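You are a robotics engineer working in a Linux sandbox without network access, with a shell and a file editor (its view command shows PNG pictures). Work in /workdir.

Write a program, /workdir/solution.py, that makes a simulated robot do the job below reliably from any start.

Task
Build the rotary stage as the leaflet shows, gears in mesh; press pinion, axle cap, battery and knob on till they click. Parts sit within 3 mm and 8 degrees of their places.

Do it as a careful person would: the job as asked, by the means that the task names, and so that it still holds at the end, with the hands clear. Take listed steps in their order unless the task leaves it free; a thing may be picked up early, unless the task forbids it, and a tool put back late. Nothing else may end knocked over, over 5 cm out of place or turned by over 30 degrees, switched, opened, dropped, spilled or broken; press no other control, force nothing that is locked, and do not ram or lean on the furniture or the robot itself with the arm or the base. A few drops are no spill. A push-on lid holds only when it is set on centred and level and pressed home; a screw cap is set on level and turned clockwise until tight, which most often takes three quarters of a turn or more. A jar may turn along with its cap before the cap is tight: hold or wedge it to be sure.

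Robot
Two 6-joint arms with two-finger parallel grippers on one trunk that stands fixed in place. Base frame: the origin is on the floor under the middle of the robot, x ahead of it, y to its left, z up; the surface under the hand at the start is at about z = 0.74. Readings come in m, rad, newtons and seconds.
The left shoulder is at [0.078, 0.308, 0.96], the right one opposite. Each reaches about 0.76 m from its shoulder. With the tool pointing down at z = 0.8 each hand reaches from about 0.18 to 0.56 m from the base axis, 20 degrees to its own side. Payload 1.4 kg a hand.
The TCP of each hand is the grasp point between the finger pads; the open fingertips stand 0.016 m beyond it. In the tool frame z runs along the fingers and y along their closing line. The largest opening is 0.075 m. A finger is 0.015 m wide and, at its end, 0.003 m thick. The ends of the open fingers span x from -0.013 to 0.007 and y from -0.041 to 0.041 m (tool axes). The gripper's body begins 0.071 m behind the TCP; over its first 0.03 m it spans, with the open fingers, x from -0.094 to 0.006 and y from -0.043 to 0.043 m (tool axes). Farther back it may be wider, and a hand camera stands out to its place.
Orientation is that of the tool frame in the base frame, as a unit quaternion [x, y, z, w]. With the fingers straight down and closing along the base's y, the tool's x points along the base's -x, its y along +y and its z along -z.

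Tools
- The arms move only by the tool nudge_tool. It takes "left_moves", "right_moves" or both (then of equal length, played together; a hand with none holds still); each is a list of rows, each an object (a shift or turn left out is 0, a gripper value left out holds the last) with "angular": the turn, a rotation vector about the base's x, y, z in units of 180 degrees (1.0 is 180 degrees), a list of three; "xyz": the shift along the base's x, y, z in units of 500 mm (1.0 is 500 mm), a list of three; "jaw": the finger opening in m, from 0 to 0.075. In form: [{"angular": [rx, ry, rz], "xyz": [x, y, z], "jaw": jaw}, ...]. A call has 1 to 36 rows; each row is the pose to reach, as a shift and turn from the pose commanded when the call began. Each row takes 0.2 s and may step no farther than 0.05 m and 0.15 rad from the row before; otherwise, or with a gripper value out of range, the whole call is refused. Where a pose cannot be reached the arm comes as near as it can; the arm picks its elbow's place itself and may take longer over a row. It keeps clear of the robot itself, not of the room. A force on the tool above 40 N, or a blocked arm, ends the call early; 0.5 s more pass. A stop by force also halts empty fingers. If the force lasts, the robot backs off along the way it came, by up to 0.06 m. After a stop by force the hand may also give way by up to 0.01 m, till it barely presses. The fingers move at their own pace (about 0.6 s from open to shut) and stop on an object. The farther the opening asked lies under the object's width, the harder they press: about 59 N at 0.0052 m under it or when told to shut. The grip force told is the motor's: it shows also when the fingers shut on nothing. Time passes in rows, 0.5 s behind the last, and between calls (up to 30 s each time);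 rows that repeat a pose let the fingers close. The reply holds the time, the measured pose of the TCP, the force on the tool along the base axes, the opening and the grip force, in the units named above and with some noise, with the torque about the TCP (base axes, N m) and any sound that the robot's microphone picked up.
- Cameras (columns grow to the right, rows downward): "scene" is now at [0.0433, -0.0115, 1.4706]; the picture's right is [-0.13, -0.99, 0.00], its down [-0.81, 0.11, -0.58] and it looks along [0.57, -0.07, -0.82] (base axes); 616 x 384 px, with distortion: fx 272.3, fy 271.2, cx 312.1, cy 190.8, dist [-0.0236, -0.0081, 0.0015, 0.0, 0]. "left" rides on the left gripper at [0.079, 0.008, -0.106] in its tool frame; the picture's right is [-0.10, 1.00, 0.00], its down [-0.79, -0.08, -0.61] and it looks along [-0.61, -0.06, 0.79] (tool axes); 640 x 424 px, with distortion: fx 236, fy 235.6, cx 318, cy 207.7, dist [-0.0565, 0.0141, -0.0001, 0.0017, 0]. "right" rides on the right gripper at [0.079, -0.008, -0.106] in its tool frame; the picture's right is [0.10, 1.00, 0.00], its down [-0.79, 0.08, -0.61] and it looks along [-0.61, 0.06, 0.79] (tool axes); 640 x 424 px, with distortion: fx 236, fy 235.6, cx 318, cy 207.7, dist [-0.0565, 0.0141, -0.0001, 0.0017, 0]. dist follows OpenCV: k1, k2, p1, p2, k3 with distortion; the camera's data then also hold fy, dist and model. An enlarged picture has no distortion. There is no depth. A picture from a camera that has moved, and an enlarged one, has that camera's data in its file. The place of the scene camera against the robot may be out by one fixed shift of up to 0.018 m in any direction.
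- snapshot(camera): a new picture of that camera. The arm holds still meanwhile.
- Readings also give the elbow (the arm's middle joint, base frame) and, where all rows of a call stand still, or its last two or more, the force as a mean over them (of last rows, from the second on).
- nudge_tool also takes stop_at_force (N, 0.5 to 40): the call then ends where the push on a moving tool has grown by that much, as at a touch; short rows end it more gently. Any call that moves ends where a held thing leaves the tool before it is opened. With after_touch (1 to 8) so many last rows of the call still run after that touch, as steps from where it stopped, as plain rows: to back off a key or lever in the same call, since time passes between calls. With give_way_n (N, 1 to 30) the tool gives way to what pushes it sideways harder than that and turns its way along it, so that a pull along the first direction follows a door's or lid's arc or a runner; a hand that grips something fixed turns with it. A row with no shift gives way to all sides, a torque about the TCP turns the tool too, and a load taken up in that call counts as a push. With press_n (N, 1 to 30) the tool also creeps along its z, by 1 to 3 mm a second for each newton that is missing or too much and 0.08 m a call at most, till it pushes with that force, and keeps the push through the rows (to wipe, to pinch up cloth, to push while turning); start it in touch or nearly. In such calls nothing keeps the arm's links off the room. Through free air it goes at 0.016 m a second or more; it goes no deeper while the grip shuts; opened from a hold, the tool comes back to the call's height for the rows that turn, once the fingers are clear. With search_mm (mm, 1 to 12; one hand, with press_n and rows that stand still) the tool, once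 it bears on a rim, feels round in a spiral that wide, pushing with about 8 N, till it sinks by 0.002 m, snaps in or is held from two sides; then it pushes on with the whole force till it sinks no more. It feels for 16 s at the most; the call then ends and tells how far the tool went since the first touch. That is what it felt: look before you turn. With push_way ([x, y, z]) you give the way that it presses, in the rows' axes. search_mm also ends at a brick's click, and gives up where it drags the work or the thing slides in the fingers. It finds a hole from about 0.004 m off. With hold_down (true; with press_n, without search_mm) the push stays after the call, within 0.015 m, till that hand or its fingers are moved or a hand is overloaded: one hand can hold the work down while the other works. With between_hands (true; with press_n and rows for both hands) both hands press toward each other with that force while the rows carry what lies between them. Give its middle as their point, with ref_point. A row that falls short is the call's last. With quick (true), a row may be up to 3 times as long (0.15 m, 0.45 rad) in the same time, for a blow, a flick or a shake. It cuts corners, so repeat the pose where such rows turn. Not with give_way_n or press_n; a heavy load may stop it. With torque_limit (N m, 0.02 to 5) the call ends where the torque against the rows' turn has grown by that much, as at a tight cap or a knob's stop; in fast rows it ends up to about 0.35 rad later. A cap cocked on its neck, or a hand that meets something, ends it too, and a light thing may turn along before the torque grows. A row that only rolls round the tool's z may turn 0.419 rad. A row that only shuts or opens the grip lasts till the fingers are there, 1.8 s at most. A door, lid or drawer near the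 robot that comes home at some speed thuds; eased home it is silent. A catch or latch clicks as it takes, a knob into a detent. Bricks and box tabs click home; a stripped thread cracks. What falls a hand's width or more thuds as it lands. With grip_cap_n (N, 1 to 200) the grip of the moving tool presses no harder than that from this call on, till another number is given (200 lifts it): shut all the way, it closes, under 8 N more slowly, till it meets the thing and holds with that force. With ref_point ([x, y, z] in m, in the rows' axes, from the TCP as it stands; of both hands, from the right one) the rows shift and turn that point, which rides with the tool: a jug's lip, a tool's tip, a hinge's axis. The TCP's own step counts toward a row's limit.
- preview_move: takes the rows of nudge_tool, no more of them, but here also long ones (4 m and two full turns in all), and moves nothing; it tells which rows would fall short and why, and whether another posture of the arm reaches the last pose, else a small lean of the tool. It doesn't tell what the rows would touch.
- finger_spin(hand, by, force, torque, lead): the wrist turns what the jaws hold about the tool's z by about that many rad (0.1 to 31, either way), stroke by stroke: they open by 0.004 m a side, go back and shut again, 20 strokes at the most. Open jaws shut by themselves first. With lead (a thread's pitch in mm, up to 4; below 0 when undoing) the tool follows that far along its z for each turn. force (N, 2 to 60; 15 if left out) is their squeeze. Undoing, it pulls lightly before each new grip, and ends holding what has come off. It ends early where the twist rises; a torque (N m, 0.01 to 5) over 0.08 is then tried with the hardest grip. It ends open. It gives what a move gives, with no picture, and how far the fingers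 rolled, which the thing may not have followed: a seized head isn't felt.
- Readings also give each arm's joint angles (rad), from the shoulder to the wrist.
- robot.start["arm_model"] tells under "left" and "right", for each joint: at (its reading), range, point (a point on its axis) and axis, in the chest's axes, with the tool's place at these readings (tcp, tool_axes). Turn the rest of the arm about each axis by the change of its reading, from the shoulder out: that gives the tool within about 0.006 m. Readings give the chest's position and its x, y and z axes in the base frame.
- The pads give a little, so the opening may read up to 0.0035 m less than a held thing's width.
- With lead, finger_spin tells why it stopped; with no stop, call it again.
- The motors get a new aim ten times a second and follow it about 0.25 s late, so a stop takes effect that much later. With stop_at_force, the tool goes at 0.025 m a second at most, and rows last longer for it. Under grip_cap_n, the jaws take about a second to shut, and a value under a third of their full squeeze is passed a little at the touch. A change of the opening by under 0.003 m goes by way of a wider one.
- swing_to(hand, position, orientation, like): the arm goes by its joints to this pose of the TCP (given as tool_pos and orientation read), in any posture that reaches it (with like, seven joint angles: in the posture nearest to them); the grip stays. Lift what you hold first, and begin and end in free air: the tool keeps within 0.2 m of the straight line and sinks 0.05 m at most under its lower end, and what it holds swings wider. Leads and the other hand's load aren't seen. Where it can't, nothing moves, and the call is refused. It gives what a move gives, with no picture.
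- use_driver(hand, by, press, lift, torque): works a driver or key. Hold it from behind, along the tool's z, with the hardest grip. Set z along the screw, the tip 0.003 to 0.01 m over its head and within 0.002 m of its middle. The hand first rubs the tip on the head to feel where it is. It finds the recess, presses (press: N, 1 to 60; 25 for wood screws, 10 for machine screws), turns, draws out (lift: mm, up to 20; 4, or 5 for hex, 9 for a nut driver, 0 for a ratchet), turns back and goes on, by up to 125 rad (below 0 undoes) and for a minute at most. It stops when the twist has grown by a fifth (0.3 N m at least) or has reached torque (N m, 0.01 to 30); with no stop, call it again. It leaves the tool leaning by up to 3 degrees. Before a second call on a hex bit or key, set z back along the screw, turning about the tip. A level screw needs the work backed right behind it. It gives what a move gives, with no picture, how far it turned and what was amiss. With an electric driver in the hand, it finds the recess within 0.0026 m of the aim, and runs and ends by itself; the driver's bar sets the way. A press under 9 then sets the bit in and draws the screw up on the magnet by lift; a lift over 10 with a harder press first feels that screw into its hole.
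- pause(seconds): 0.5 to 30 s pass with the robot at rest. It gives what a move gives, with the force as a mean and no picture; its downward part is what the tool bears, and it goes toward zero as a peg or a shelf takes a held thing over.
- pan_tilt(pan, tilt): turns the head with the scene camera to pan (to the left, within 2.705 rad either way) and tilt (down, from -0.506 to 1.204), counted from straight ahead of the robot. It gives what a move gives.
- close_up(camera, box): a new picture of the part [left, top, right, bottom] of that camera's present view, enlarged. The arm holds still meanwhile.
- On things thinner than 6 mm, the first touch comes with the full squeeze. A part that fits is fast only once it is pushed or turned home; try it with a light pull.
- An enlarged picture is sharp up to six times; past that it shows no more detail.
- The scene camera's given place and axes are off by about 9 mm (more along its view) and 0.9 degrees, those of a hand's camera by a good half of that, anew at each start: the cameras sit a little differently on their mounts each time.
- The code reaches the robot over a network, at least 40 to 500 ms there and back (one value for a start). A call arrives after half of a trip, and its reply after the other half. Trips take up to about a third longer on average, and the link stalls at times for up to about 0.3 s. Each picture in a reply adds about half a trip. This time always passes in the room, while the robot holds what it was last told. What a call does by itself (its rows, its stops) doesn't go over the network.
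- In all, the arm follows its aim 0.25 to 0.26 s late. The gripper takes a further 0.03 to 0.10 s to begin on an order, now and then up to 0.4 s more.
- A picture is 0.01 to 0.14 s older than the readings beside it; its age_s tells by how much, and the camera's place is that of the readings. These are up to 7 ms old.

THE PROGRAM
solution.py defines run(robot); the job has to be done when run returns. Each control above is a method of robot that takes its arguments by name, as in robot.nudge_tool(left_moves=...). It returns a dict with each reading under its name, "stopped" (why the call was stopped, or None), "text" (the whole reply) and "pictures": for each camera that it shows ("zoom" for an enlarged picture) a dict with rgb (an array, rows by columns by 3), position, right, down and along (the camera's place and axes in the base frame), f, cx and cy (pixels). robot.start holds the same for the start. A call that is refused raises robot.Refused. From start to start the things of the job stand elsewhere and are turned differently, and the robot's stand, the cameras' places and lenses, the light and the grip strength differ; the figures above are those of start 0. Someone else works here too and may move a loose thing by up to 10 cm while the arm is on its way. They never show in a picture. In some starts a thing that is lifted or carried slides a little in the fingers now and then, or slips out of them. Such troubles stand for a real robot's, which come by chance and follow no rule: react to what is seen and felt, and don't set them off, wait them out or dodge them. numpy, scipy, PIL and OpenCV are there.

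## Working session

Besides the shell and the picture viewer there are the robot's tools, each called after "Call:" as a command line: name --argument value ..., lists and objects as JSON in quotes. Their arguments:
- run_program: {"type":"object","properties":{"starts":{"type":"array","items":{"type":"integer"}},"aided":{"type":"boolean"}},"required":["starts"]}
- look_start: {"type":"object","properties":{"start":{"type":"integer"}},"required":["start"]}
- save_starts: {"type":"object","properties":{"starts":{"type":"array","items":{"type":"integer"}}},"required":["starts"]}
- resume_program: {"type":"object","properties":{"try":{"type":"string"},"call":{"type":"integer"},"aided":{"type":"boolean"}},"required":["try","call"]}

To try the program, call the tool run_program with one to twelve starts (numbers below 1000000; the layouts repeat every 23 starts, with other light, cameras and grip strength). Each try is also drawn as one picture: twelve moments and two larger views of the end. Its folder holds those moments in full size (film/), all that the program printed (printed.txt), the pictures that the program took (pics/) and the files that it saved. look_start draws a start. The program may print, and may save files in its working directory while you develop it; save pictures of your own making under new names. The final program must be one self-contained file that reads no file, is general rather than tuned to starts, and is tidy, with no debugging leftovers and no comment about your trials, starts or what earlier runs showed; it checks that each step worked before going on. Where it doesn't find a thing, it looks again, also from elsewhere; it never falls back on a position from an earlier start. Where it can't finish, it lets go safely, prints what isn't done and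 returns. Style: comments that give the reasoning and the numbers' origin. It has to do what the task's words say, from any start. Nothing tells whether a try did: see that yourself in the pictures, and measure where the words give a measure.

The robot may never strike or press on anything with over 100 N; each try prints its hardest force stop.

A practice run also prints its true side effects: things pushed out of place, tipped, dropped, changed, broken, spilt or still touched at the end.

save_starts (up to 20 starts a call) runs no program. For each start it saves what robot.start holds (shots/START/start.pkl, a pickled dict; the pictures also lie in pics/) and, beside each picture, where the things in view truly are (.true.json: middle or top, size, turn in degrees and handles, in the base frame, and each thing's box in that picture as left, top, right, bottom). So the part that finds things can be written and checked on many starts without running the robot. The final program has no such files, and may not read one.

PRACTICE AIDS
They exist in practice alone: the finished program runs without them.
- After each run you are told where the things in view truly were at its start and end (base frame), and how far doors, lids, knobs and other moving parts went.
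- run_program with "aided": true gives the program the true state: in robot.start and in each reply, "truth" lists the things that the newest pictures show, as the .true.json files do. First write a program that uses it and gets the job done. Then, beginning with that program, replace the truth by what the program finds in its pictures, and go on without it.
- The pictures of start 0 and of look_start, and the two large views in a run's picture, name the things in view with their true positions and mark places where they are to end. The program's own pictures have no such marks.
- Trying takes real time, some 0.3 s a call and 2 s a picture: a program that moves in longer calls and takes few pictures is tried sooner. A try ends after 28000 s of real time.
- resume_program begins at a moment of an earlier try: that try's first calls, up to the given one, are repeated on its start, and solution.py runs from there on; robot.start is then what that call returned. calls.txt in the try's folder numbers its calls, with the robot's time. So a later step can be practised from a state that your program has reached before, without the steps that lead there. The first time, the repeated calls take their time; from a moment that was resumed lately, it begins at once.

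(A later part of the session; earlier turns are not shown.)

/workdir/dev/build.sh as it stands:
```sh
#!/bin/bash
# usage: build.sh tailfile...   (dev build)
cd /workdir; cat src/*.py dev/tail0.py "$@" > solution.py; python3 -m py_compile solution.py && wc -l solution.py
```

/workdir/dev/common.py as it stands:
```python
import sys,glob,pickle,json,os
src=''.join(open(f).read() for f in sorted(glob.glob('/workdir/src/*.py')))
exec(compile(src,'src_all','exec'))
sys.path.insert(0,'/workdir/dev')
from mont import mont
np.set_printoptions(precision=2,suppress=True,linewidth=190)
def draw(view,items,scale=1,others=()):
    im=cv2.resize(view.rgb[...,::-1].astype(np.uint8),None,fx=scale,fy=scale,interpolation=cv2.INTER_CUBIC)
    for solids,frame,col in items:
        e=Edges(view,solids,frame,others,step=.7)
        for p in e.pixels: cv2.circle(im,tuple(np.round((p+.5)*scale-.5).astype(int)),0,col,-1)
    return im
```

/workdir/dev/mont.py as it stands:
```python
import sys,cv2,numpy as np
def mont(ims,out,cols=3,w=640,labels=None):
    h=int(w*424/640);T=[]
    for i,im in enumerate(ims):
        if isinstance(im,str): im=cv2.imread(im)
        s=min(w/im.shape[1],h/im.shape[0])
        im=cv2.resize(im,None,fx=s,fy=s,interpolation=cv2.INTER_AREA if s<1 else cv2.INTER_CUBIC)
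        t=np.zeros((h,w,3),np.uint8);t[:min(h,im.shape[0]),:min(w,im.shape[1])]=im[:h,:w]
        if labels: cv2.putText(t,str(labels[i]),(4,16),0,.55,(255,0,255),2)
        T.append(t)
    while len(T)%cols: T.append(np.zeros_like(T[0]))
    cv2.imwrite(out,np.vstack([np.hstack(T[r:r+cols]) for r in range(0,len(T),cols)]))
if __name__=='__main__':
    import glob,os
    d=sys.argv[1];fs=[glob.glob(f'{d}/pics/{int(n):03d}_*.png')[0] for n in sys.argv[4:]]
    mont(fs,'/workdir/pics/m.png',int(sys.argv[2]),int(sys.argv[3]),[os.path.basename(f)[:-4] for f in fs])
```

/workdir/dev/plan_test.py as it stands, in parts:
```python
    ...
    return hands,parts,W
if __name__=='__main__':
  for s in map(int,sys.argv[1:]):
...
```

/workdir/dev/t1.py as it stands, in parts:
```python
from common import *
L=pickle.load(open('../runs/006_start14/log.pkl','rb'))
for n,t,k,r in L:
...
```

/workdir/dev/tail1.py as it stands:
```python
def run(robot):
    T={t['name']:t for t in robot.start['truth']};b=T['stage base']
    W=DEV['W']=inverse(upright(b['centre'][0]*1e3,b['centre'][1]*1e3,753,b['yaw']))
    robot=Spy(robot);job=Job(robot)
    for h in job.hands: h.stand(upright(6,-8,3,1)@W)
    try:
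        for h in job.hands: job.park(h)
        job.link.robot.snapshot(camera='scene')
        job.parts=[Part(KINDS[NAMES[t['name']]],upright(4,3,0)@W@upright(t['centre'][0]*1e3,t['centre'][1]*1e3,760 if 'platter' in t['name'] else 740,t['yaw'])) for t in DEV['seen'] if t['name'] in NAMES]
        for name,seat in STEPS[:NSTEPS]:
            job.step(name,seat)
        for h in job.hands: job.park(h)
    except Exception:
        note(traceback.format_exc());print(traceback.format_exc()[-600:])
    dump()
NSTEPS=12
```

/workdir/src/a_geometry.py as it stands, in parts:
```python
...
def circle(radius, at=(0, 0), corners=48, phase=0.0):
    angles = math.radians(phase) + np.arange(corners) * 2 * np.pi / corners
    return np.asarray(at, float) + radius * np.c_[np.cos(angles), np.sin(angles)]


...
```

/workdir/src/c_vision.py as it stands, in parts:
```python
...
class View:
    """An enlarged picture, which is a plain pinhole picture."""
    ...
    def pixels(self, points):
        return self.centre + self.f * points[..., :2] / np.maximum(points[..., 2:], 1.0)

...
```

```bash
cd /workdir && cut -c1-230 runs/007_start4/notes.txt | head -150
```

```text
[7] left taught [-6.4 -3.3 -4.4 -0.5 -0.1 -0.5 -1.8  1.5 -2.5  0.  -0.  -0.  -0.   0.   0.  -0.  -0.1  0. ] mount [-4.2  0.2  7.4]
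[9] left taught [-10.1  -2.   -2.7  -1.1  -0.1  -1.2  -1.5   1.9  -1.9   0.    0.1  -0.   -0.    0.    0.    0.2  -0.3   0. ] mount [-4.2  0.2  7.4]
[11] left taught [-13.1   5.5  -4.5  -1.7  -0.9  -0.8  -1.5   2.   -1.3   0.    0.2   0.2   0.2   0.    0.    0.   -0.5  -0.1] mount [-4.2  0.2  7.4]
[13]   locate bush 0.98 moved [-3.5 -2.1 -0.3] yaw -152.0
[13] bush left tilt 20 cost 0.7 goal [0. 0. 0.] angles [ 17.1  40.8  85.9  58.3 -21.7 -97.6]
[15]   locate bush 0.97 moved [-1.7 -0.1  0.9] yaw -152.0
[15]   miss [ -1.7   0.  -19.1] push 0.6
[17]   locate bush 0.99 moved [-0.4  0.5  0.1] yaw -152.0
[17]   miss [ 0.8  0.9 -1.2] push 0.8
[19]   locate bush 0.99 moved [0.8 0.2 0.2] yaw -152.0
[19]   miss [0.3 0.4 1.4] push 0.2
[21]   locate bush 0.98 moved [ 0.9  0.  -0.1] yaw -152.0
[21]   miss [ 0.4 -1.8  0.2] push 0.5
[23]   gripped 16.1 33.4
[27]   load 1.00 slid [-0.4 -0.   0.2] turn [ 0.1  0.8 -0. ] sd [0.2 0.6 0.4 0.  0.  0.2]
[28]   hover [ 0.6 -1.1 61.5] turn [-0.9  0.6 -0.6] F [-0.1  0.2  1.9] w 16.1 
[28]       truth-est [-0.6 -0.9 -0.5] top 85 tilt 1 yaw -109.0
[30]   hover [-1.7 -2.6 39.4] turn [-0.5  0.3 -0.3] F [ 4.7 -3.4 -0.6] w 16.1 
[30]       truth-est [-0.3 -0.4 -0.4] top 63 tilt 1 yaw -109.0
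[32]   hover [-0.1  0.9 41.7] turn [ 0.3 -0.1  0.1] F [ 2.9 -1.  -0.6] w 16.1 
[32]       truth-est [-0.9 -0.9 -0.7] top 65 tilt 0 yaw -108.0
[34]   enter [ 0.5  1.3 35.5] turn [ 0.2 -0.1  0.3] F [-3.8  2.7 -0.1] w 16.1 
[34]       truth-est [-0.5 -1.3 -0.5] top 59 tilt 0 yaw -108.0
[35] the left tool went since the first touch: [0.0, -0.0005, -0.0003]
[36]   search [ 0.9  1.1 -0.8] turn [-0.2  0.6  0.2] F [-6.4  5.1  8.5] w 16.1 
[36]       truth-est [-0.9 -1.1 -0.2] top 23 tilt 1 yaw -107.0
[38]   down [ 0.9  1.1 -0.8] turn [-0.4  0.3  0.3] F [-4.9  4.7 10.9] w 16.1 
[38]       truth-est [-0.9 -1.1 -0.2] top 23 tilt 0 yaw -107.0
[43]       truth-est [ 0.  0. -1.] top 23 tilt 0 yaw -107.0
[49] right taught [-5.3  2.7 -0.2  0.3  0.2 -0.3 -0.4 -1.  -0.3  0.   0.  -0.  -0.   0.   0.   0.   0.   0. ] mount [-3.  -1.  -1.9]
[51] right taught [-6.5  0.6  2.  -0.1  0.4 -0.4 -0.8 -0.9 -0.1  0.   0.1  0.   0.   0.   0.   0.1 -0.1 -0. ] mount [-3.  -1.  -1.9]
[53] right taught [-8.1  3.4 -0.4 -0.  -0.4  0.  -0.9 -1.  -0.2  0.   0.   0.2  0.1  0.   0.  -0.  -0.2 -0.1] mount [-3.  -1.  -1.9]
[55]   locate motor 0.86 moved [-3.2 -2.1  1.5] yaw -145.5
[55] motor right tilt 20 cost 0.1 goal [62.5 -2.2  0. ] angles [ 30.6  17.6 125.7  17.2   2.    3. ]
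[57]   locate motor 0.89 moved [-0.8 -0.4  0.4] yaw -145.0
[57]   miss [ -0.3   0.5 -24. ] push 1.0
[59]   locate motor 0.84 moved [0.5 0.3 0.4] yaw -145.2
[59]   miss [ 0.6 -0.7  0.5] push 1.6
[60]   gripped 35.0 54.8
[63]   load 0.88 slid [-1.5  0.7  1. ] turn [-1.7  0.3 -1.2] sd [0.1 0.4 0.1 0.  0.  0.2]
[64]   hover [-1.6  2.1 34.6] turn [-0.3  1.1  2.1] F [0.1 0.  1.1] w 35.0 
[64]       truth-est [ 1.1 -0.9 -0.6] top 67 tilt 0 yaw -180.0
[66]   hover [ 2.4 -0.  18.3] turn [-0.1  0.6 -0. ] F [1.7 0.  0.5] w 35.0 
[66]       truth-est [ 0.  -1.7 -0.3] top 51 tilt 0 yaw 178.0
[68]   hover [-1.   0.9 13.4] turn [ 0.1 -0.  -0.3] F [-3.1 -1.7  0.2] w 35.0 
[68]       truth-est [ 0.5 -1.7 -1.4] top 46 tilt 1 yaw 178.0
[70]   enter [-0.5 -0.1 10.4] turn [ 0.3  0.  -0.3] F [2.7 1.4 6.4] w 35.0 
[70]       truth-est [-0.  -1.7 -1.4] top 43 tilt 1 yaw 178.0
[71] the right tool went since the first touch: [0.0017, -0.0001, -0.0103] / stopped in row 3 (right hand): it sank and bears again, or is held from two sides; the commanded pose is now the measured one
[72]   search [-0.5  1.7  0.1] turn [0.3 0.1 0. ] F [-0.6 -1.3  3.2] w 35.1 stopped in row 3 (right hand): it sank and bears again, or is held from two sides; the commanded pose is now the measured one
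[72]       truth-est [-0.1 -1.5 -1.1] top 33 tilt 1 yaw 178.0
[74]   down [-0.5  1.7  0. ] turn [0.3 0.1 0. ] F [-1.7 -0.9  7.9] w 35.1 
[74]       truth-est [-0.1 -1.5 -1. ] top 33 tilt 1 yaw 178.0
[78]       truth-est [ 0.5  0.2 -1. ] top 32 tilt 0 yaw 179.0
[81]   locate pinion 0.95 moved [-0.1 -2.2  0. ] yaw -86.1
[81] pinion right tilt 10 cost 0.0 goal [62.5 -2.2 24. ] angles [ -6.   26.3 111.6  44.   -8.8 -99. ]
[83]   locate pinion 0.95 moved [-0.  -0.   0.7] yaw -86.2
[83]   miss [ -1.  -0. -12.] push 1.8
[85]   locate pinion 0.91 moved [-0.8 -0.1  0.3] yaw -86.1
[85]   miss [-1.4 -0.4  0.2] push 1.8
[86]   gripped 13.4 40.6
[89]   load 0.93 slid [-2.6 -0.   0.9] turn [ 0.5 -0.8 -0.7] sd [0.2 0.1 0.1 0.  0.  0.1]
[90]   hover [ 0.3  2.9 33.7] turn [-0.  -1.   0.1] F [ 0.1 -0.3  1.5] w 13.4 
[90]       truth-est [ 0.2  0.3 -2.7] top 74 tilt 1 yaw -36.0
[92]   hover [-0.6 -1.1 16.6] turn [-0.1 -0.2  0.1] F [1.  1.1 0.8] w 13.4 
[92]       truth-est [ 0.1  0.3 -1.6] top 57 tilt 0 yaw -36.0
[94]   hover [-0.5 -0.5  9.4] turn [-0.1 -0.1  0. ] F [ 3.2  2.  -1.1] w 13.4 
[94]       truth-est [-0.  -0.3 -1.4] top 50 tilt 0 yaw -36.0
[96]   enter [-0.6  0.1  8.7] turn [ 0.1 -0.1  0. ] F [-0.5  0.7  0.4] w 13.4 
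[96]       truth-est [ 0.1  0.1 -1.7] top 49 tilt 0 yaw -36.0
[97] the right tool went since the first touch: [-0.0003, -0.0004, -0.0007] / heard: snap / stopped in row 3 (right hand): it sank and bears again, or is held from two sides; the commanded pose is now the measured one
[98]   search [-0.3  0.3  0.7] turn [ 0.   0.1 -0. ] F [-0.2  0.7  2.8] w 13.4 stopped in row 3 (right hand): it sank and bears again, or is held from two sides; the commanded pose is now the measured one
[98]       truth-est [-0.2 -0.1 -1.7] top 41 tilt 0 yaw -36.0
[100]   down [-0.3  0.3  0.6] turn [ 0.   0.1 -0.1] F [-0.4  0.2  6.9] w 13.4 
[100]       truth-est [-0.2 -0.1 -1.6] top 41 tilt 0 yaw -36.0
[101]   press [ 2.7  1.7 13.1] 801.3000000000001 
[102]   press [-2.4 -1.5 18.4] 800.1 
[103]   press [ 0.2 -0.9 23.5] 799.0 
[104]   press [-3.  -1.3 28.8] 797.2 
[105]   press [-1.1 -1.2 29.8] 793.9000000000001 
[106]   press [-3.3 -2.8 32.1] 792.4 
[107]   load 0.90 slid [ 0.1 -0.1 -0.2] turn [ 0.5  0.  -0. ] sd [0.2 0.1 0.1 0.  0.  0.1]
[108]   pressed [-0.6  0.5  0.6] turn [-0.2  0.4  0.3] F [-3.3 -2.8 32.1] w 13.4 
[108]       truth-est [ 0.  -0.3 -1.6] top 41 tilt 0 yaw -36.0
[113]       truth-est [-0.5  0.2 -1. ] top 41 tilt 0 yaw -36.0
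[115]   locate idler 0.99 moved [-6.7 -0.8  2. ] yaw -98.7
[115] idler right tilt 33 cost 0.8 goal [46.9 27.1 23.8] angles [  4.6  69.6  36.5  41.9  -6.5 -11.8]
[117]   locate idler 0.96 moved [ 0.8 -0.2  0.4] yaw -98.9
[117]   miss [  2.7   0.2 -11.8] push 1.6
[119]   locate idler 0.97 moved [ 0.9  0.3 -0.3] yaw -99.0
[119]   miss [ 0.8  0.3 -0.6] push 3.4
[120]   gripped 39.800000000000004 54.0
[123]   load 0.94 slid [-2.   0.2 -0.1] turn [ 0.2 -0.3 -0.1] sd [0.1 0.1 0.1 0.  0.  0.2]
[124]   hover [ 1.   0.7 42.2] turn [ 0.6  0.  -0.6] F [-3.7 -1.2  0.5] w 39.8 
[124]       truth-est [ 0.  -0.8 -2. ] top 75 tilt 0 yaw -90.0
[126]   hover [ 0.7  0.  26.5] turn [-0.3 -0.3 -0.3] F [-1.8 -0.9  1. ] w 39.8 
[126]       truth-est [ 0.4 -0.1 -1.3] top 59 tilt 0 yaw -90.0
[128]   hover [-0.4 -0.3 20.3] turn [0.1 0.1 0.3] F [0.3 0.2 1. ] w 39.8 
[128]       truth-est [ 0.4 -0.8 -1.1] top 53 tilt 0 yaw -90.0
[130]   enter [ 0.1  0.3 13.6] turn [0.  0.1 0.4] F [-3.2 -1.5  1. ] w 39.8 
[130]       truth-est [-0.1 -0.4 -1.4] top 46 tilt 0 yaw -90.0
[132]   down [-0.2  0.9  0.6] turn [0.3 0.2 0.4] F [-2.4  0.  12.5] w 39.8 
[132]       truth-est [ 0.2 -0.  -1.4] top 33 tilt 0 yaw -90.0
[136]       truth-est [ 0.1  0.9 -0.8] top 33 tilt 0 yaw -90.0
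[138]   locate cap 1.00 moved [-3.3 -2.5  0.7] yaw 75.0
[138] cap right tilt 10 cost 0.6 goal [46.9 27.1 34. ] angles [ 44.1  37.8  93.2  44.1  -7.6 -59.4]
[140]   locate cap 1.00 moved [-1.6 -2.   1.1] yaw 75.0
[140]   miss [ -2.   -3.  -11.8] push 0.7
[142]   locate cap 0.94 moved [-0.  -0.1  0.4] yaw 75.0
[142]   miss [ 0.9 -0.2  0.4] push 1.2
[143]   gripped 15.0 41.2
[146]   load 1.00 slid [-0.5  0.2 -0.6] turn [-0.  -0.6  0. ] sd [1.6 0.7 0.7 0.1 0.2 0.4]
[147]   hover [-1.8  2.2 33.6] turn [ 0.2 -0.6  0.2] F [1.3 0.  0.8] w 15.0 
[147]       truth-est [-0.2 -0.3 -1.6] top 78 tilt 1 yaw 11.0
[149]   hover [-1.1 -0.1 15.6] turn [ 0.2 -0.3  0.1] F [0.4 0.1 1. ] w 15.0 
[149]       truth-est [ 0.1 -0.  -1.6] top 60 tilt 1 yaw 11.0
[151]   hover [-1.2  0.8 10.1] turn [-0.2 -0.1 -0.1] F [0.6 0.2 1.5] w 15.0 
[151]       truth-est [ 0.3  0.1 -1.1] top 55 tilt 1 yaw 10.0
[153]   enter [-0.3  0.2  3.7] turn [-0.3 -0.1 -0.3] F [-2.2 -1.3  0.7] w 15.0 
[153]       truth-est [ 0.4 -0.3 -1.7] top 48 tilt 1 yaw 10.0
[154] heard: snap
[155]   down [0.1 0.2 0.9] turn [-0.2 -0.  -0.4] F [-1.8 -0.1  6.8] w 15.0 
[155]       truth-est [-0.  -0.3 -1.9] top 46 tilt 1 yaw 10.0
[156]   press [-0.6 -1.  11. ] 802.4 
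[157]   press [ 0.7 -0.1 16.9] 801.6999999999999 
[158]   press [ 0.7 -0.6 20.5] 800.9 
[159]   press [ 0.5 -1.4 25.4] 798.8 
[160]   press [-3.6 -3.5 27.9] 797.3 
[161]   press [-1.7 -2.1 28.6] 794.0 
[162]   press [ 0.5 -2.8 33. ] 791.6 
[163]   load 1.00 slid [-0.3 -0.1 -1.7] turn [-0.  -1.1  0. ] sd [1.7 0.7 0.7 0.1 0.2 0.5]
[164]   pressed [-0.1  0.2  1.1] turn [ 0.1 -0.1 -0.5] F [ 0.5 -2.8 33. ] w 14.8 
[164]       truth-est [ 0.2 -0.3 -2.1] top 46 tilt 0 yaw 13.0
[169]       truth-est [ 0.1 -0.1 -1. ] top 45 tilt 0 yaw 11.0
[171]   locate gear 0.91 moved [-4.3 -4.   0.6] yaw -157.2
[171] gear right tilt 10 cost 0.0 goal [ 0.  0. 24.] angles [ -0.1  56.7  55.1  69.6  -8.9 -97.9]
[173]   locate gear 0.96 moved [-0.5  0.3  0.4] yaw -157.2
[173]   miss [ -0.1   0.1 -17.3] push 1.4
[175]   locate gear 0.96 moved [-0.   0.1  0.1] yaw -157.2
[175]   miss [-0.1  0.8  0.2] push 1.5
[176]   gripped 29.3 53.6
[179]   load 0.97 slid [-1.4  0.  -0.2] turn [ 0.7 -0.5  4.1] sd [0.1 0.  0.  0.  0.  0. ]
[180]   hover [-0.7  0.7 38.1] turn [ 0.5 -0.2 -4.7] F [1.1 0.4 1.3] w 29.3 
[180]       truth-est [-0.3 -0.7 -2.1] top 85 tilt 1 yaw -125.0
[182]   hover [-0.4  0.7 20.9] turn [-0.  -0.6  0.2] F [-2.1 -0.7  0.2] w 29.1 
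[182]       truth-est [-0.6  0.3 -1.9] top 68 tilt 1 yaw -120.0
[184]   hover [-0.1 -0.1 11. ] turn [ 0.1 -0.1  0.1] F [ 2.6  1.8 -0.3] w 29.1 
[184]       truth-est [ 0.1  0.1 -2. ] top 58 tilt 0 yaw -120.0
[186]   enter [-0.3  0.4 10.3] turn [-0.  -0.2  0.1] F [-5.3 -2.3 -0.1] w 29.1 
[186]       truth-est [ 0.3 -0.4 -1.3] top 57 tilt 0 yaw -120.0
```

```bash
cd /workdir && cut -c1-200 runs/007_start4/notes.txt | sed -n '151,215p' | grep -v -e locate -e miss
```

```text
[187] the right tool went since the first touch: [0.0003, 0.0, 0.0]
[188]   search [-0.3  0.3  0.3] turn [-0.9 -0.  -0.1] F [ 0.6 -0.1  8.8] w 29.1 
[188]       truth-est [ 0.3 -0.3 -2.3] top 47 tilt 1 yaw -121.0
[190]   down [-0.4  0.3  0.3] turn [-0.7  0.  -0.1] F [ 1.9 -0.4 14.1] w 29.0 
[190]       truth-est [ 0.4 -0.3 -2.3] top 47 tilt 0 yaw -121.0
[194]       truth-est [ 0.  0. -1.] top 47 tilt 0 yaw -123.0
[199] post left tilt 33 cost 0.8 goal [ 6.1 69.7  0. ] angles [  13.2   48.    70.8   70.6  -34.2 -102.2]
[209]   gripped 18.8 54.9
[213]   load 0.81 slid [ 0.2 -0.2 -2.1] turn [ 0.1 -3.6 -0.1] sd [0.4 0.6 0.3 0.1 0.  0.3]
[214]   hover [-2.  -4.5 35.7] turn [ 2.7 -2.1 -0.3] F [ 1.2 -1.2  0.8] w 18.6 
[214]       truth-est [-1.1 -1.2 -1.7] top 82 tilt 1 yaw -11.0
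[216]   hover [ 0.2  0.  20.4] turn [ 0.1 -0.1  0. ] F [ 2.5 -2.8 -0.3] w 18.6 
[216]       truth-est [-0.3  0.2 -2.4] top 68 tilt 4 yaw -11.0
[218]   hover [-0.4 -0.7 14.8] turn [-0.1 -0.   0. ] F [-3.   0.7  0.4] w 18.6 
[218]       truth-est [ 0.3 -0.  -2.8] top 62 tilt 4 yaw -11.0
[220]   enter [0.7 1.2 6. ] turn [-0.1 -0.1  0. ] F [-3.1  2.7  0. ] w 18.6 
[220]       truth-est [ 0.2  0.1 -2. ] top 53 tilt 4 yaw -11.0
[222]   down [1.1 1.5 0.8] turn [-0.  -0.2  0. ] F [-3.8  1.5  6.3] w 18.6 
[222]       truth-est [-0.2 -0.2 -1.8] top 48 tilt 4 yaw -11.0
[226]       truth-est [-0.1  0.3 -1. ] top 47 tilt 0 yaw -11.0
[228] post left tilt 10 cost 0.0 goal [-65.8 -23.9   0. ] angles [ -16.3   17.1  123.2   44.1  -11.7 -101.8]
[235]   gripped 18.599999999999998 55.4
[238]   load 0.76 slid [-2.  -0.1  0.1] turn [ 0.  -2.5 -0.1] sd [0.2 0.5 0.5 0.  0.  0.3]
[239]   hover [ 0.9  0.3 34.9] turn [-0.1 -2.8 -0. ] F [-5.9  4.1  0.4] w 18.6 
[239]       truth-est [-1.1 -0.4 -1.9] top 81 tilt 0 yaw -120.0
[241]   hover [-1.3  0.5 19. ] turn [-0.2 -0.1  0.2] F [ 2.2 -0.7 -0.1] w 18.6 
[241]       truth-est [ 0.  -0.6 -2. ] top 65 tilt 2 yaw -119.0
[243]   hover [-1.6 -2.1 13. ] turn [-0.   0.3  0.1] F [-1.3 -0.1  0.7] w 18.6 
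[243]       truth-est [ 0.4  0.  -2. ] top 60 tilt 3 yaw -120.0
[245]   enter [-0.3 -0.4  9.6] turn [-0.   0.2  0.1] F [-4.7  3.2  1. ] w 18.6 
[245]       truth-est [ 0.1 -0.6 -2.6] top 56 tilt 3 yaw -120.0
[246] the left tool went since the first touch: [0.0, -0.0003, 0.0]
[247]   search [-1.3  0.5  0.6] turn [ 1.2 -0.9 -0.9] F [-3.2  1.1  8.1] w 18.6 
[247]       truth-est [ 2.  -0.6 -1.6] top 47 tilt 2 yaw -120.0
[249]   down [-1.2  0.6  0.6] turn [ 1.2 -0.9 -0.7] F [ 0.3 -2.  13. ] w 18.6 
[249]       truth-est [ 2.  -0.6 -1.6] top 47 tilt 2 yaw -120.0
[253]       truth-est [-0.2  0.9 -1. ] top 47 tilt 0 yaw -119.0
[255] post left tilt 20 cost 0.1 goal [ 46.8 -52.    0. ] angles [  9.1  25.1 110.7  46.4 -22.  -89. ]
[260]   gripped 18.8 54.8
[264]   load 0.82 slid [-2.3 -0.1  0.2] turn [ 0.3 -3.4  0. ] sd [0.2 0.6 0.4 0.1 0.  0.3]
[265]   hover [ 0.7 -0.7 36.1] turn [ 1.9 -2.6 -0.8] F [-0.4 -0.2  1.4] w 18.6 
[265]       truth-est [-0.6 -0.3 -2.1] top 82 tilt 1 yaw 40.0
[267]   hover [ 0.8  1.1 18.8] turn [ 0.4 -0.3  0.1] F [-4.8  4.6 -0.4] w 18.6 
[267]       truth-est [ 0.4 -0.1 -2.8] top 65 tilt 3 yaw 41.0
```

View /workdir/runs/007_start4/film.png

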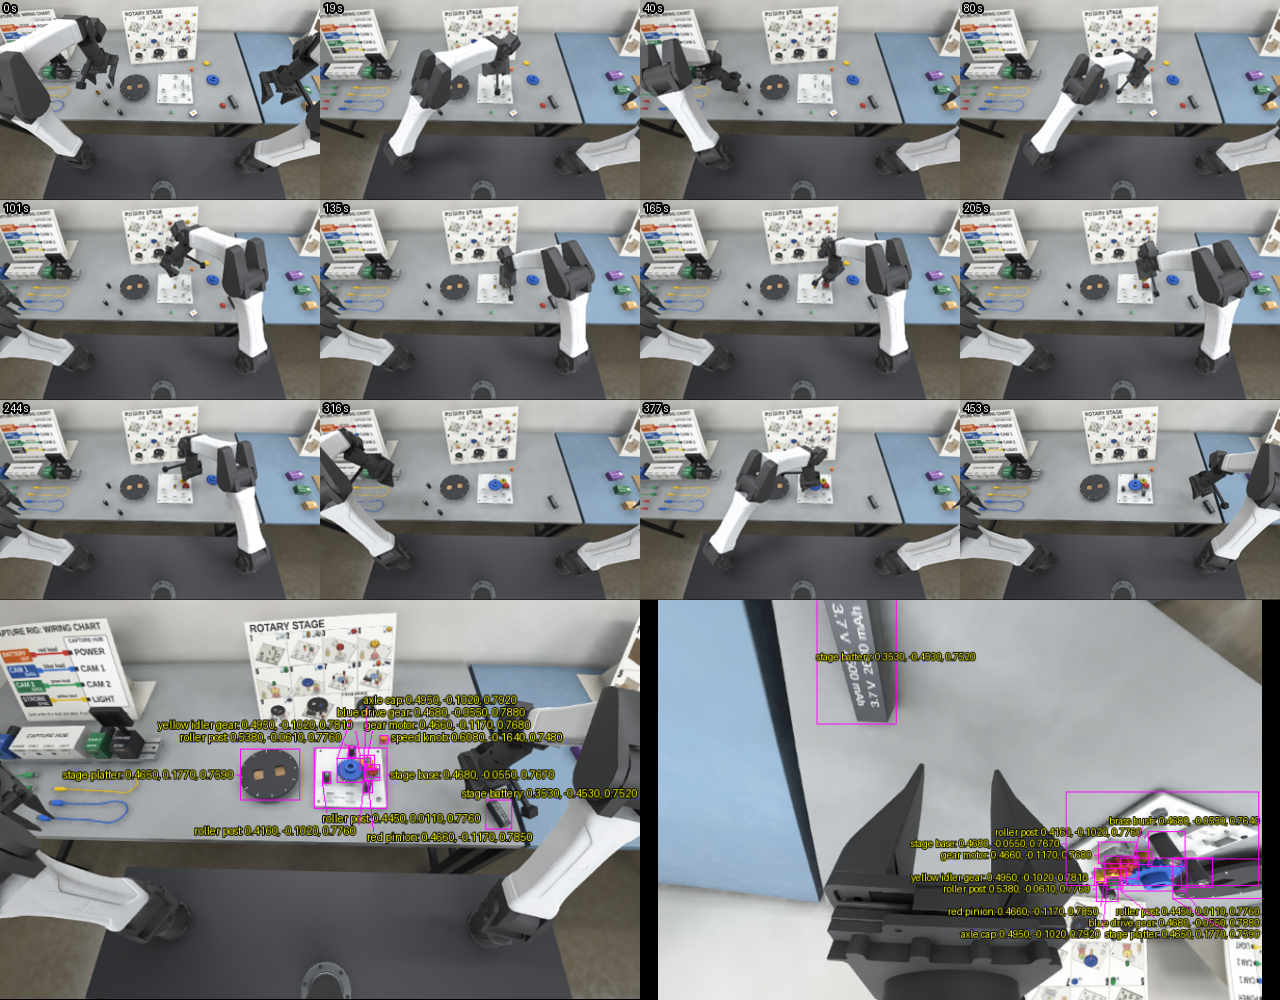

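```bash
cd /workdir/dev && cat > show.py <<'EOF'
"""show.py RUN cols width n... : pictures of calls with the best fit drawn (green good, red not)"""
from common import *
def load(run):
    d=glob.glob(f'/workdir/runs/{run}*')[0];return d,pickle.load(open(d+'/log.pkl','rb'))
def view_of(d,n):
    f=glob.glob(f'{d}/pics/{n:03d}_*.png')[0];j=json.load(open(f[:-4]+'.json'));j['rgb']=cv2.imread(f)[...,::-1].copy();return j
def overlay(d,L,n,gamma=.8,scale=2):
    j=view_of(d,n);v=View(j);im=cv2.resize((255*(j['rgb'][...,::-1]/255.)**gamma).astype(np.uint8),None,fx=scale,fy=scale,interpolation=cv2.INTER_CUBIC)
    F=[f for f in L['fits'] if f['n']==n];txt=str(n)
    for kind in {f['kind'] for f in F}:
        f=max([f for f in F if f['kind']==kind],key=lambda f:f['share']);txt+=f" {kind} {f['share']:.2f}"
        for p,g in zip(v.pixels(f['pts']),f['good']): cv2.circle(im,tuple(np.round((p+.5)*scale-.5).astype(int)),2,(0,255,0) if g else (255,0,255),-1)
    cv2.putText(im,txt,(8,40),0,1.4,(0,0,255),3);return im
if __name__=='__main__':
    d,L=load(sys.argv[1]);mont([overlay(d,L,int(n)) for n in sys.argv[4:]],'/workdir/pics/m.png',int(sys.argv[2]),int(sys.argv[3]))
EOF
python3 show.py 007 3 640 27 63 89 123 146 179 213 238 233
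```

```text
Traceback (most recent call last):
  File "/workdir/dev/show.py", line 15, in <module>
    d,L=load(sys.argv[1]);mont([overlay(d,L,int(n)) for n in sys.argv[4:]],'/workdir/pics/m.png',int(sys.argv[2]),int(sys.argv[3]))
                                ~~~~~~~^^^^^^^^^^^^
  File "/workdir/dev/show.py", line 8, in overlay
    j=view_of(d,n);v=View(j);im=cv2.resize((255*(j['rgb'][...,::-1]/255.)**gamma).astype(np.uint8),None,fx=scale,fy=scale,interpolation=cv2.INTER_CUBIC)
  File "/workdir/dev/show.py", line 6, in view_of
    f=glob.glob(f'{d}/pics/{n:03d}_*.png')[0];j=json.load(open(f[:-4]+'.json'));j['rgb']=cv2.imread(f)[...,::-1].copy();return j
      ~~~~~~~~~~~~~~~~~~~~~~~~~~~~~~~~~~~~^^^
IndexError: list index out of range
```

View /workdir/pics/m.png

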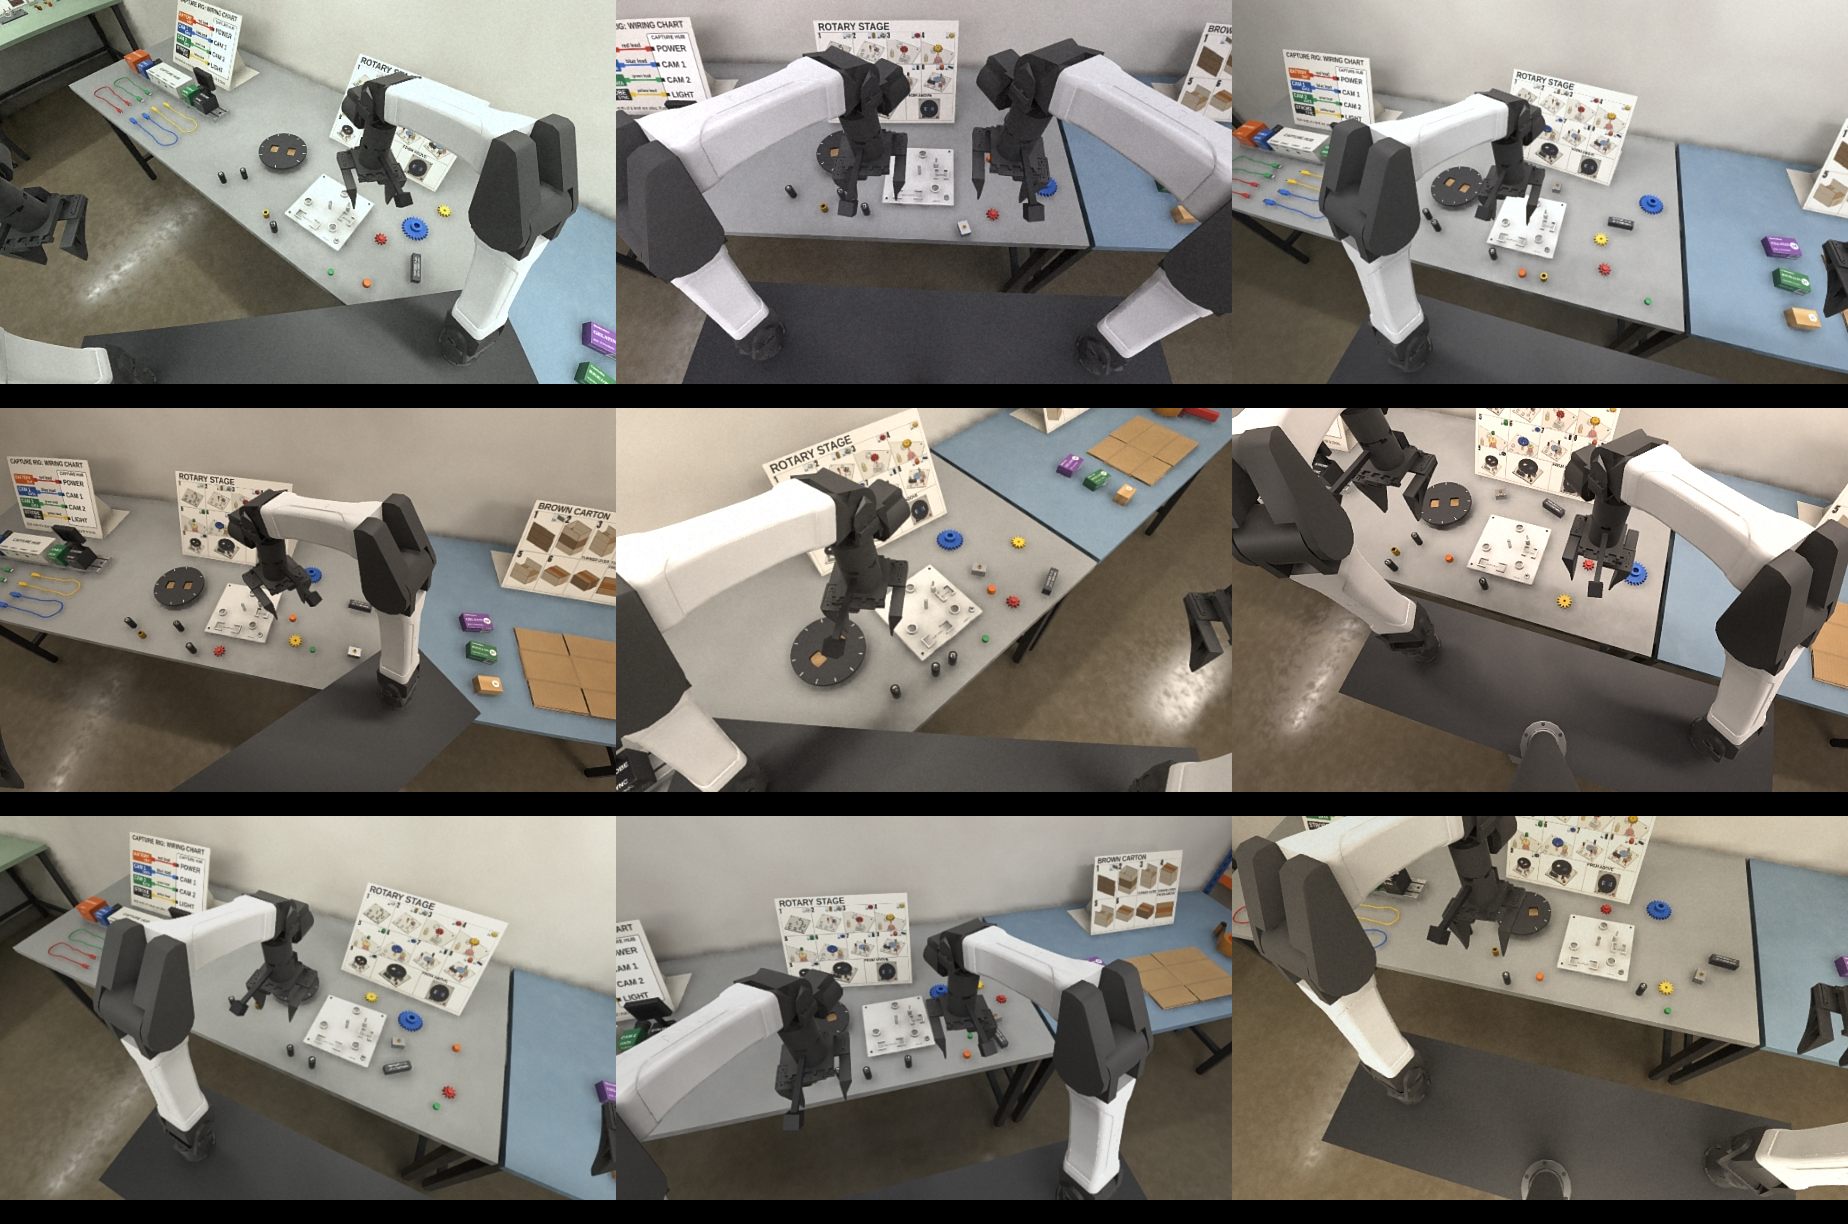

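```bash
cd /workdir && ls runs/007_start4/pics | grep png | tr '\n' ' '; ls -la runs/007_start4; grep -c close_up runs/007_start4/calls.txt; sed -n '25,30p' runs/007_start4/calls.txt
```

```text
000_left.png 000_right.png 000_scene.png 004_scene.png 008_zoom.png 009_zoom.png 012_zoom.png 014_zoom.png 017_zoom.png 019_zoom.png 021_zoom.png 024_zoom.png 026_zoom.png 034_zoom.png 035_zoom.png 037_zoom.png 039_zoom.png 042_zoom.png 045_zoom.png 047_zoom.png 053_zoom.png 060_zoom.png 061_zoom.png 064_zoom.png 066_zoom.png 069_zoom.png 071_zoom.png 073_zoom.png 078_zoom.png 079_zoom.png 082_zoom.png 084_zoom.png 086_zoom.png 089_zoom.png 091_zoom.png 095_zoom.png 099_zoom.png 101_zoom.png 103_zoom.png 108_zoom.png 109_zoom.png 111_zoom.png 114_zoom.png 116_zoom.png 118_zoom.png 120_zoom.png 128_zoom.png 129_zoom.png 135_zoom.png 137_zoom.png 139_zoom.png 142_zoom.png 146_zoom.png 147_zoom.png 150_zoom.png 152_zoom.png 154_zoom.png 156_zoom.png 160_zoom.png 163_zoom.png 165_zoom.png 167_zoom.png 172_zoom.png 173_zoom.png 175_zoom.png 177_zoom.png 179_zoom.png 181_zoom.png 190_zoom.png 191_zoom.png 197_zoom.png 199_zoom.png 201_zoom.png 203_zoom.png 208_zoom.png 209_zoom.png 211_zoom.png 213_zoom.png 215_zoom.png 218_zoom.png 220_zoom.png 224_zoom.png 230_zoom.png 232_zoom.png 234_zoom.png 236_zoom.png 238_zoom.png 245_zoom.png 246_zoom.png 248_zoom.png 250_zoom.png 252_zoom.png 254_zoom.png 258_zoom.png 261_zoom.png 263_zoom.png 265_zoom.png 267_zoom.png 271_zoom.png 272_zoom.png 274_zoom.png 276_zoom.png 279_zoom.png 281_zoom.png 284_zoom.png 288_zoom.png 290_zoom.png 292_zoom.png 294_zoom.png 300_zoom.png 301_zoom.png 303_zoom.png 305_zoom.png 307_zoom.png 309_zoom.png 311_zoom.png 315_zoom.png 320_zoom.png total 3688
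drwxr-xr-x 4 agent agent    4096 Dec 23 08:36 .
drwxr-xr-x 9 agent agent    4096 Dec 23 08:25 ..
-rw-r--r-- 1 agent agent    6119 Jan  1  1970 calls.txt
drwxr-xr-x 2 agent agent    4096 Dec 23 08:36 film
-rw-r--r-- 1 agent agent 1525648 Jan  1  1970 film.png
-rw-r--r-- 1 agent agent 2127970 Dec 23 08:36 log.pkl
-rw-r--r-- 1 agent agent   16071 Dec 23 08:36 notes.txt
drwxr-xr-x 2 agent agent   12288 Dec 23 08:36 pics
-rw-r--r-- 1 agent agent     508 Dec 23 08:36 printed.txt
-rw-r--r-- 1 agent agent   63495 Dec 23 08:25 solution.py
114
25 45.2 s nudge_tool
26 47.8 s nudge_tool
27 48.0 s close_up
28 48.4 s close_up
29 50.3 s nudge_tool
30 50.5 s close_up
```

```bash
cd /workdir/dev && python3 - <<'EOF'
s=open('show.py').read()
s=s.replace('''    d=glob.glob(f'/workdir/runs/{run}*')[0];return d,pickle.load(open(d+'/log.pkl','rb'))''','''    d=glob.glob(f'/workdir/runs/{run}*')[0];L=pickle.load(open(d+'/log.pkl','rb'))
    files=[f for f in sorted(glob.glob(d+'/pics/*.png'),key=lambda f:int(os.path.basename(f).split('_')[0])) if '/000_' not in f]
    it=iter(files);FILES[d]={n:[next(it,None) for c in r['pictures']] for n,(name,k,r) in enumerate(L['log']) if n and r.get('pictures')}
    return d,L
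FILES={}''').replace("f=glob.glob(f'{d}/pics/{n:03d}_*.png')[0];","f=FILES[d][n][0];")
open('show.py','w').write(s)
EOF
python3 show.py 007 3 640 27 63 89 123 146 179 213 238 232
```

```text
(no output)
```

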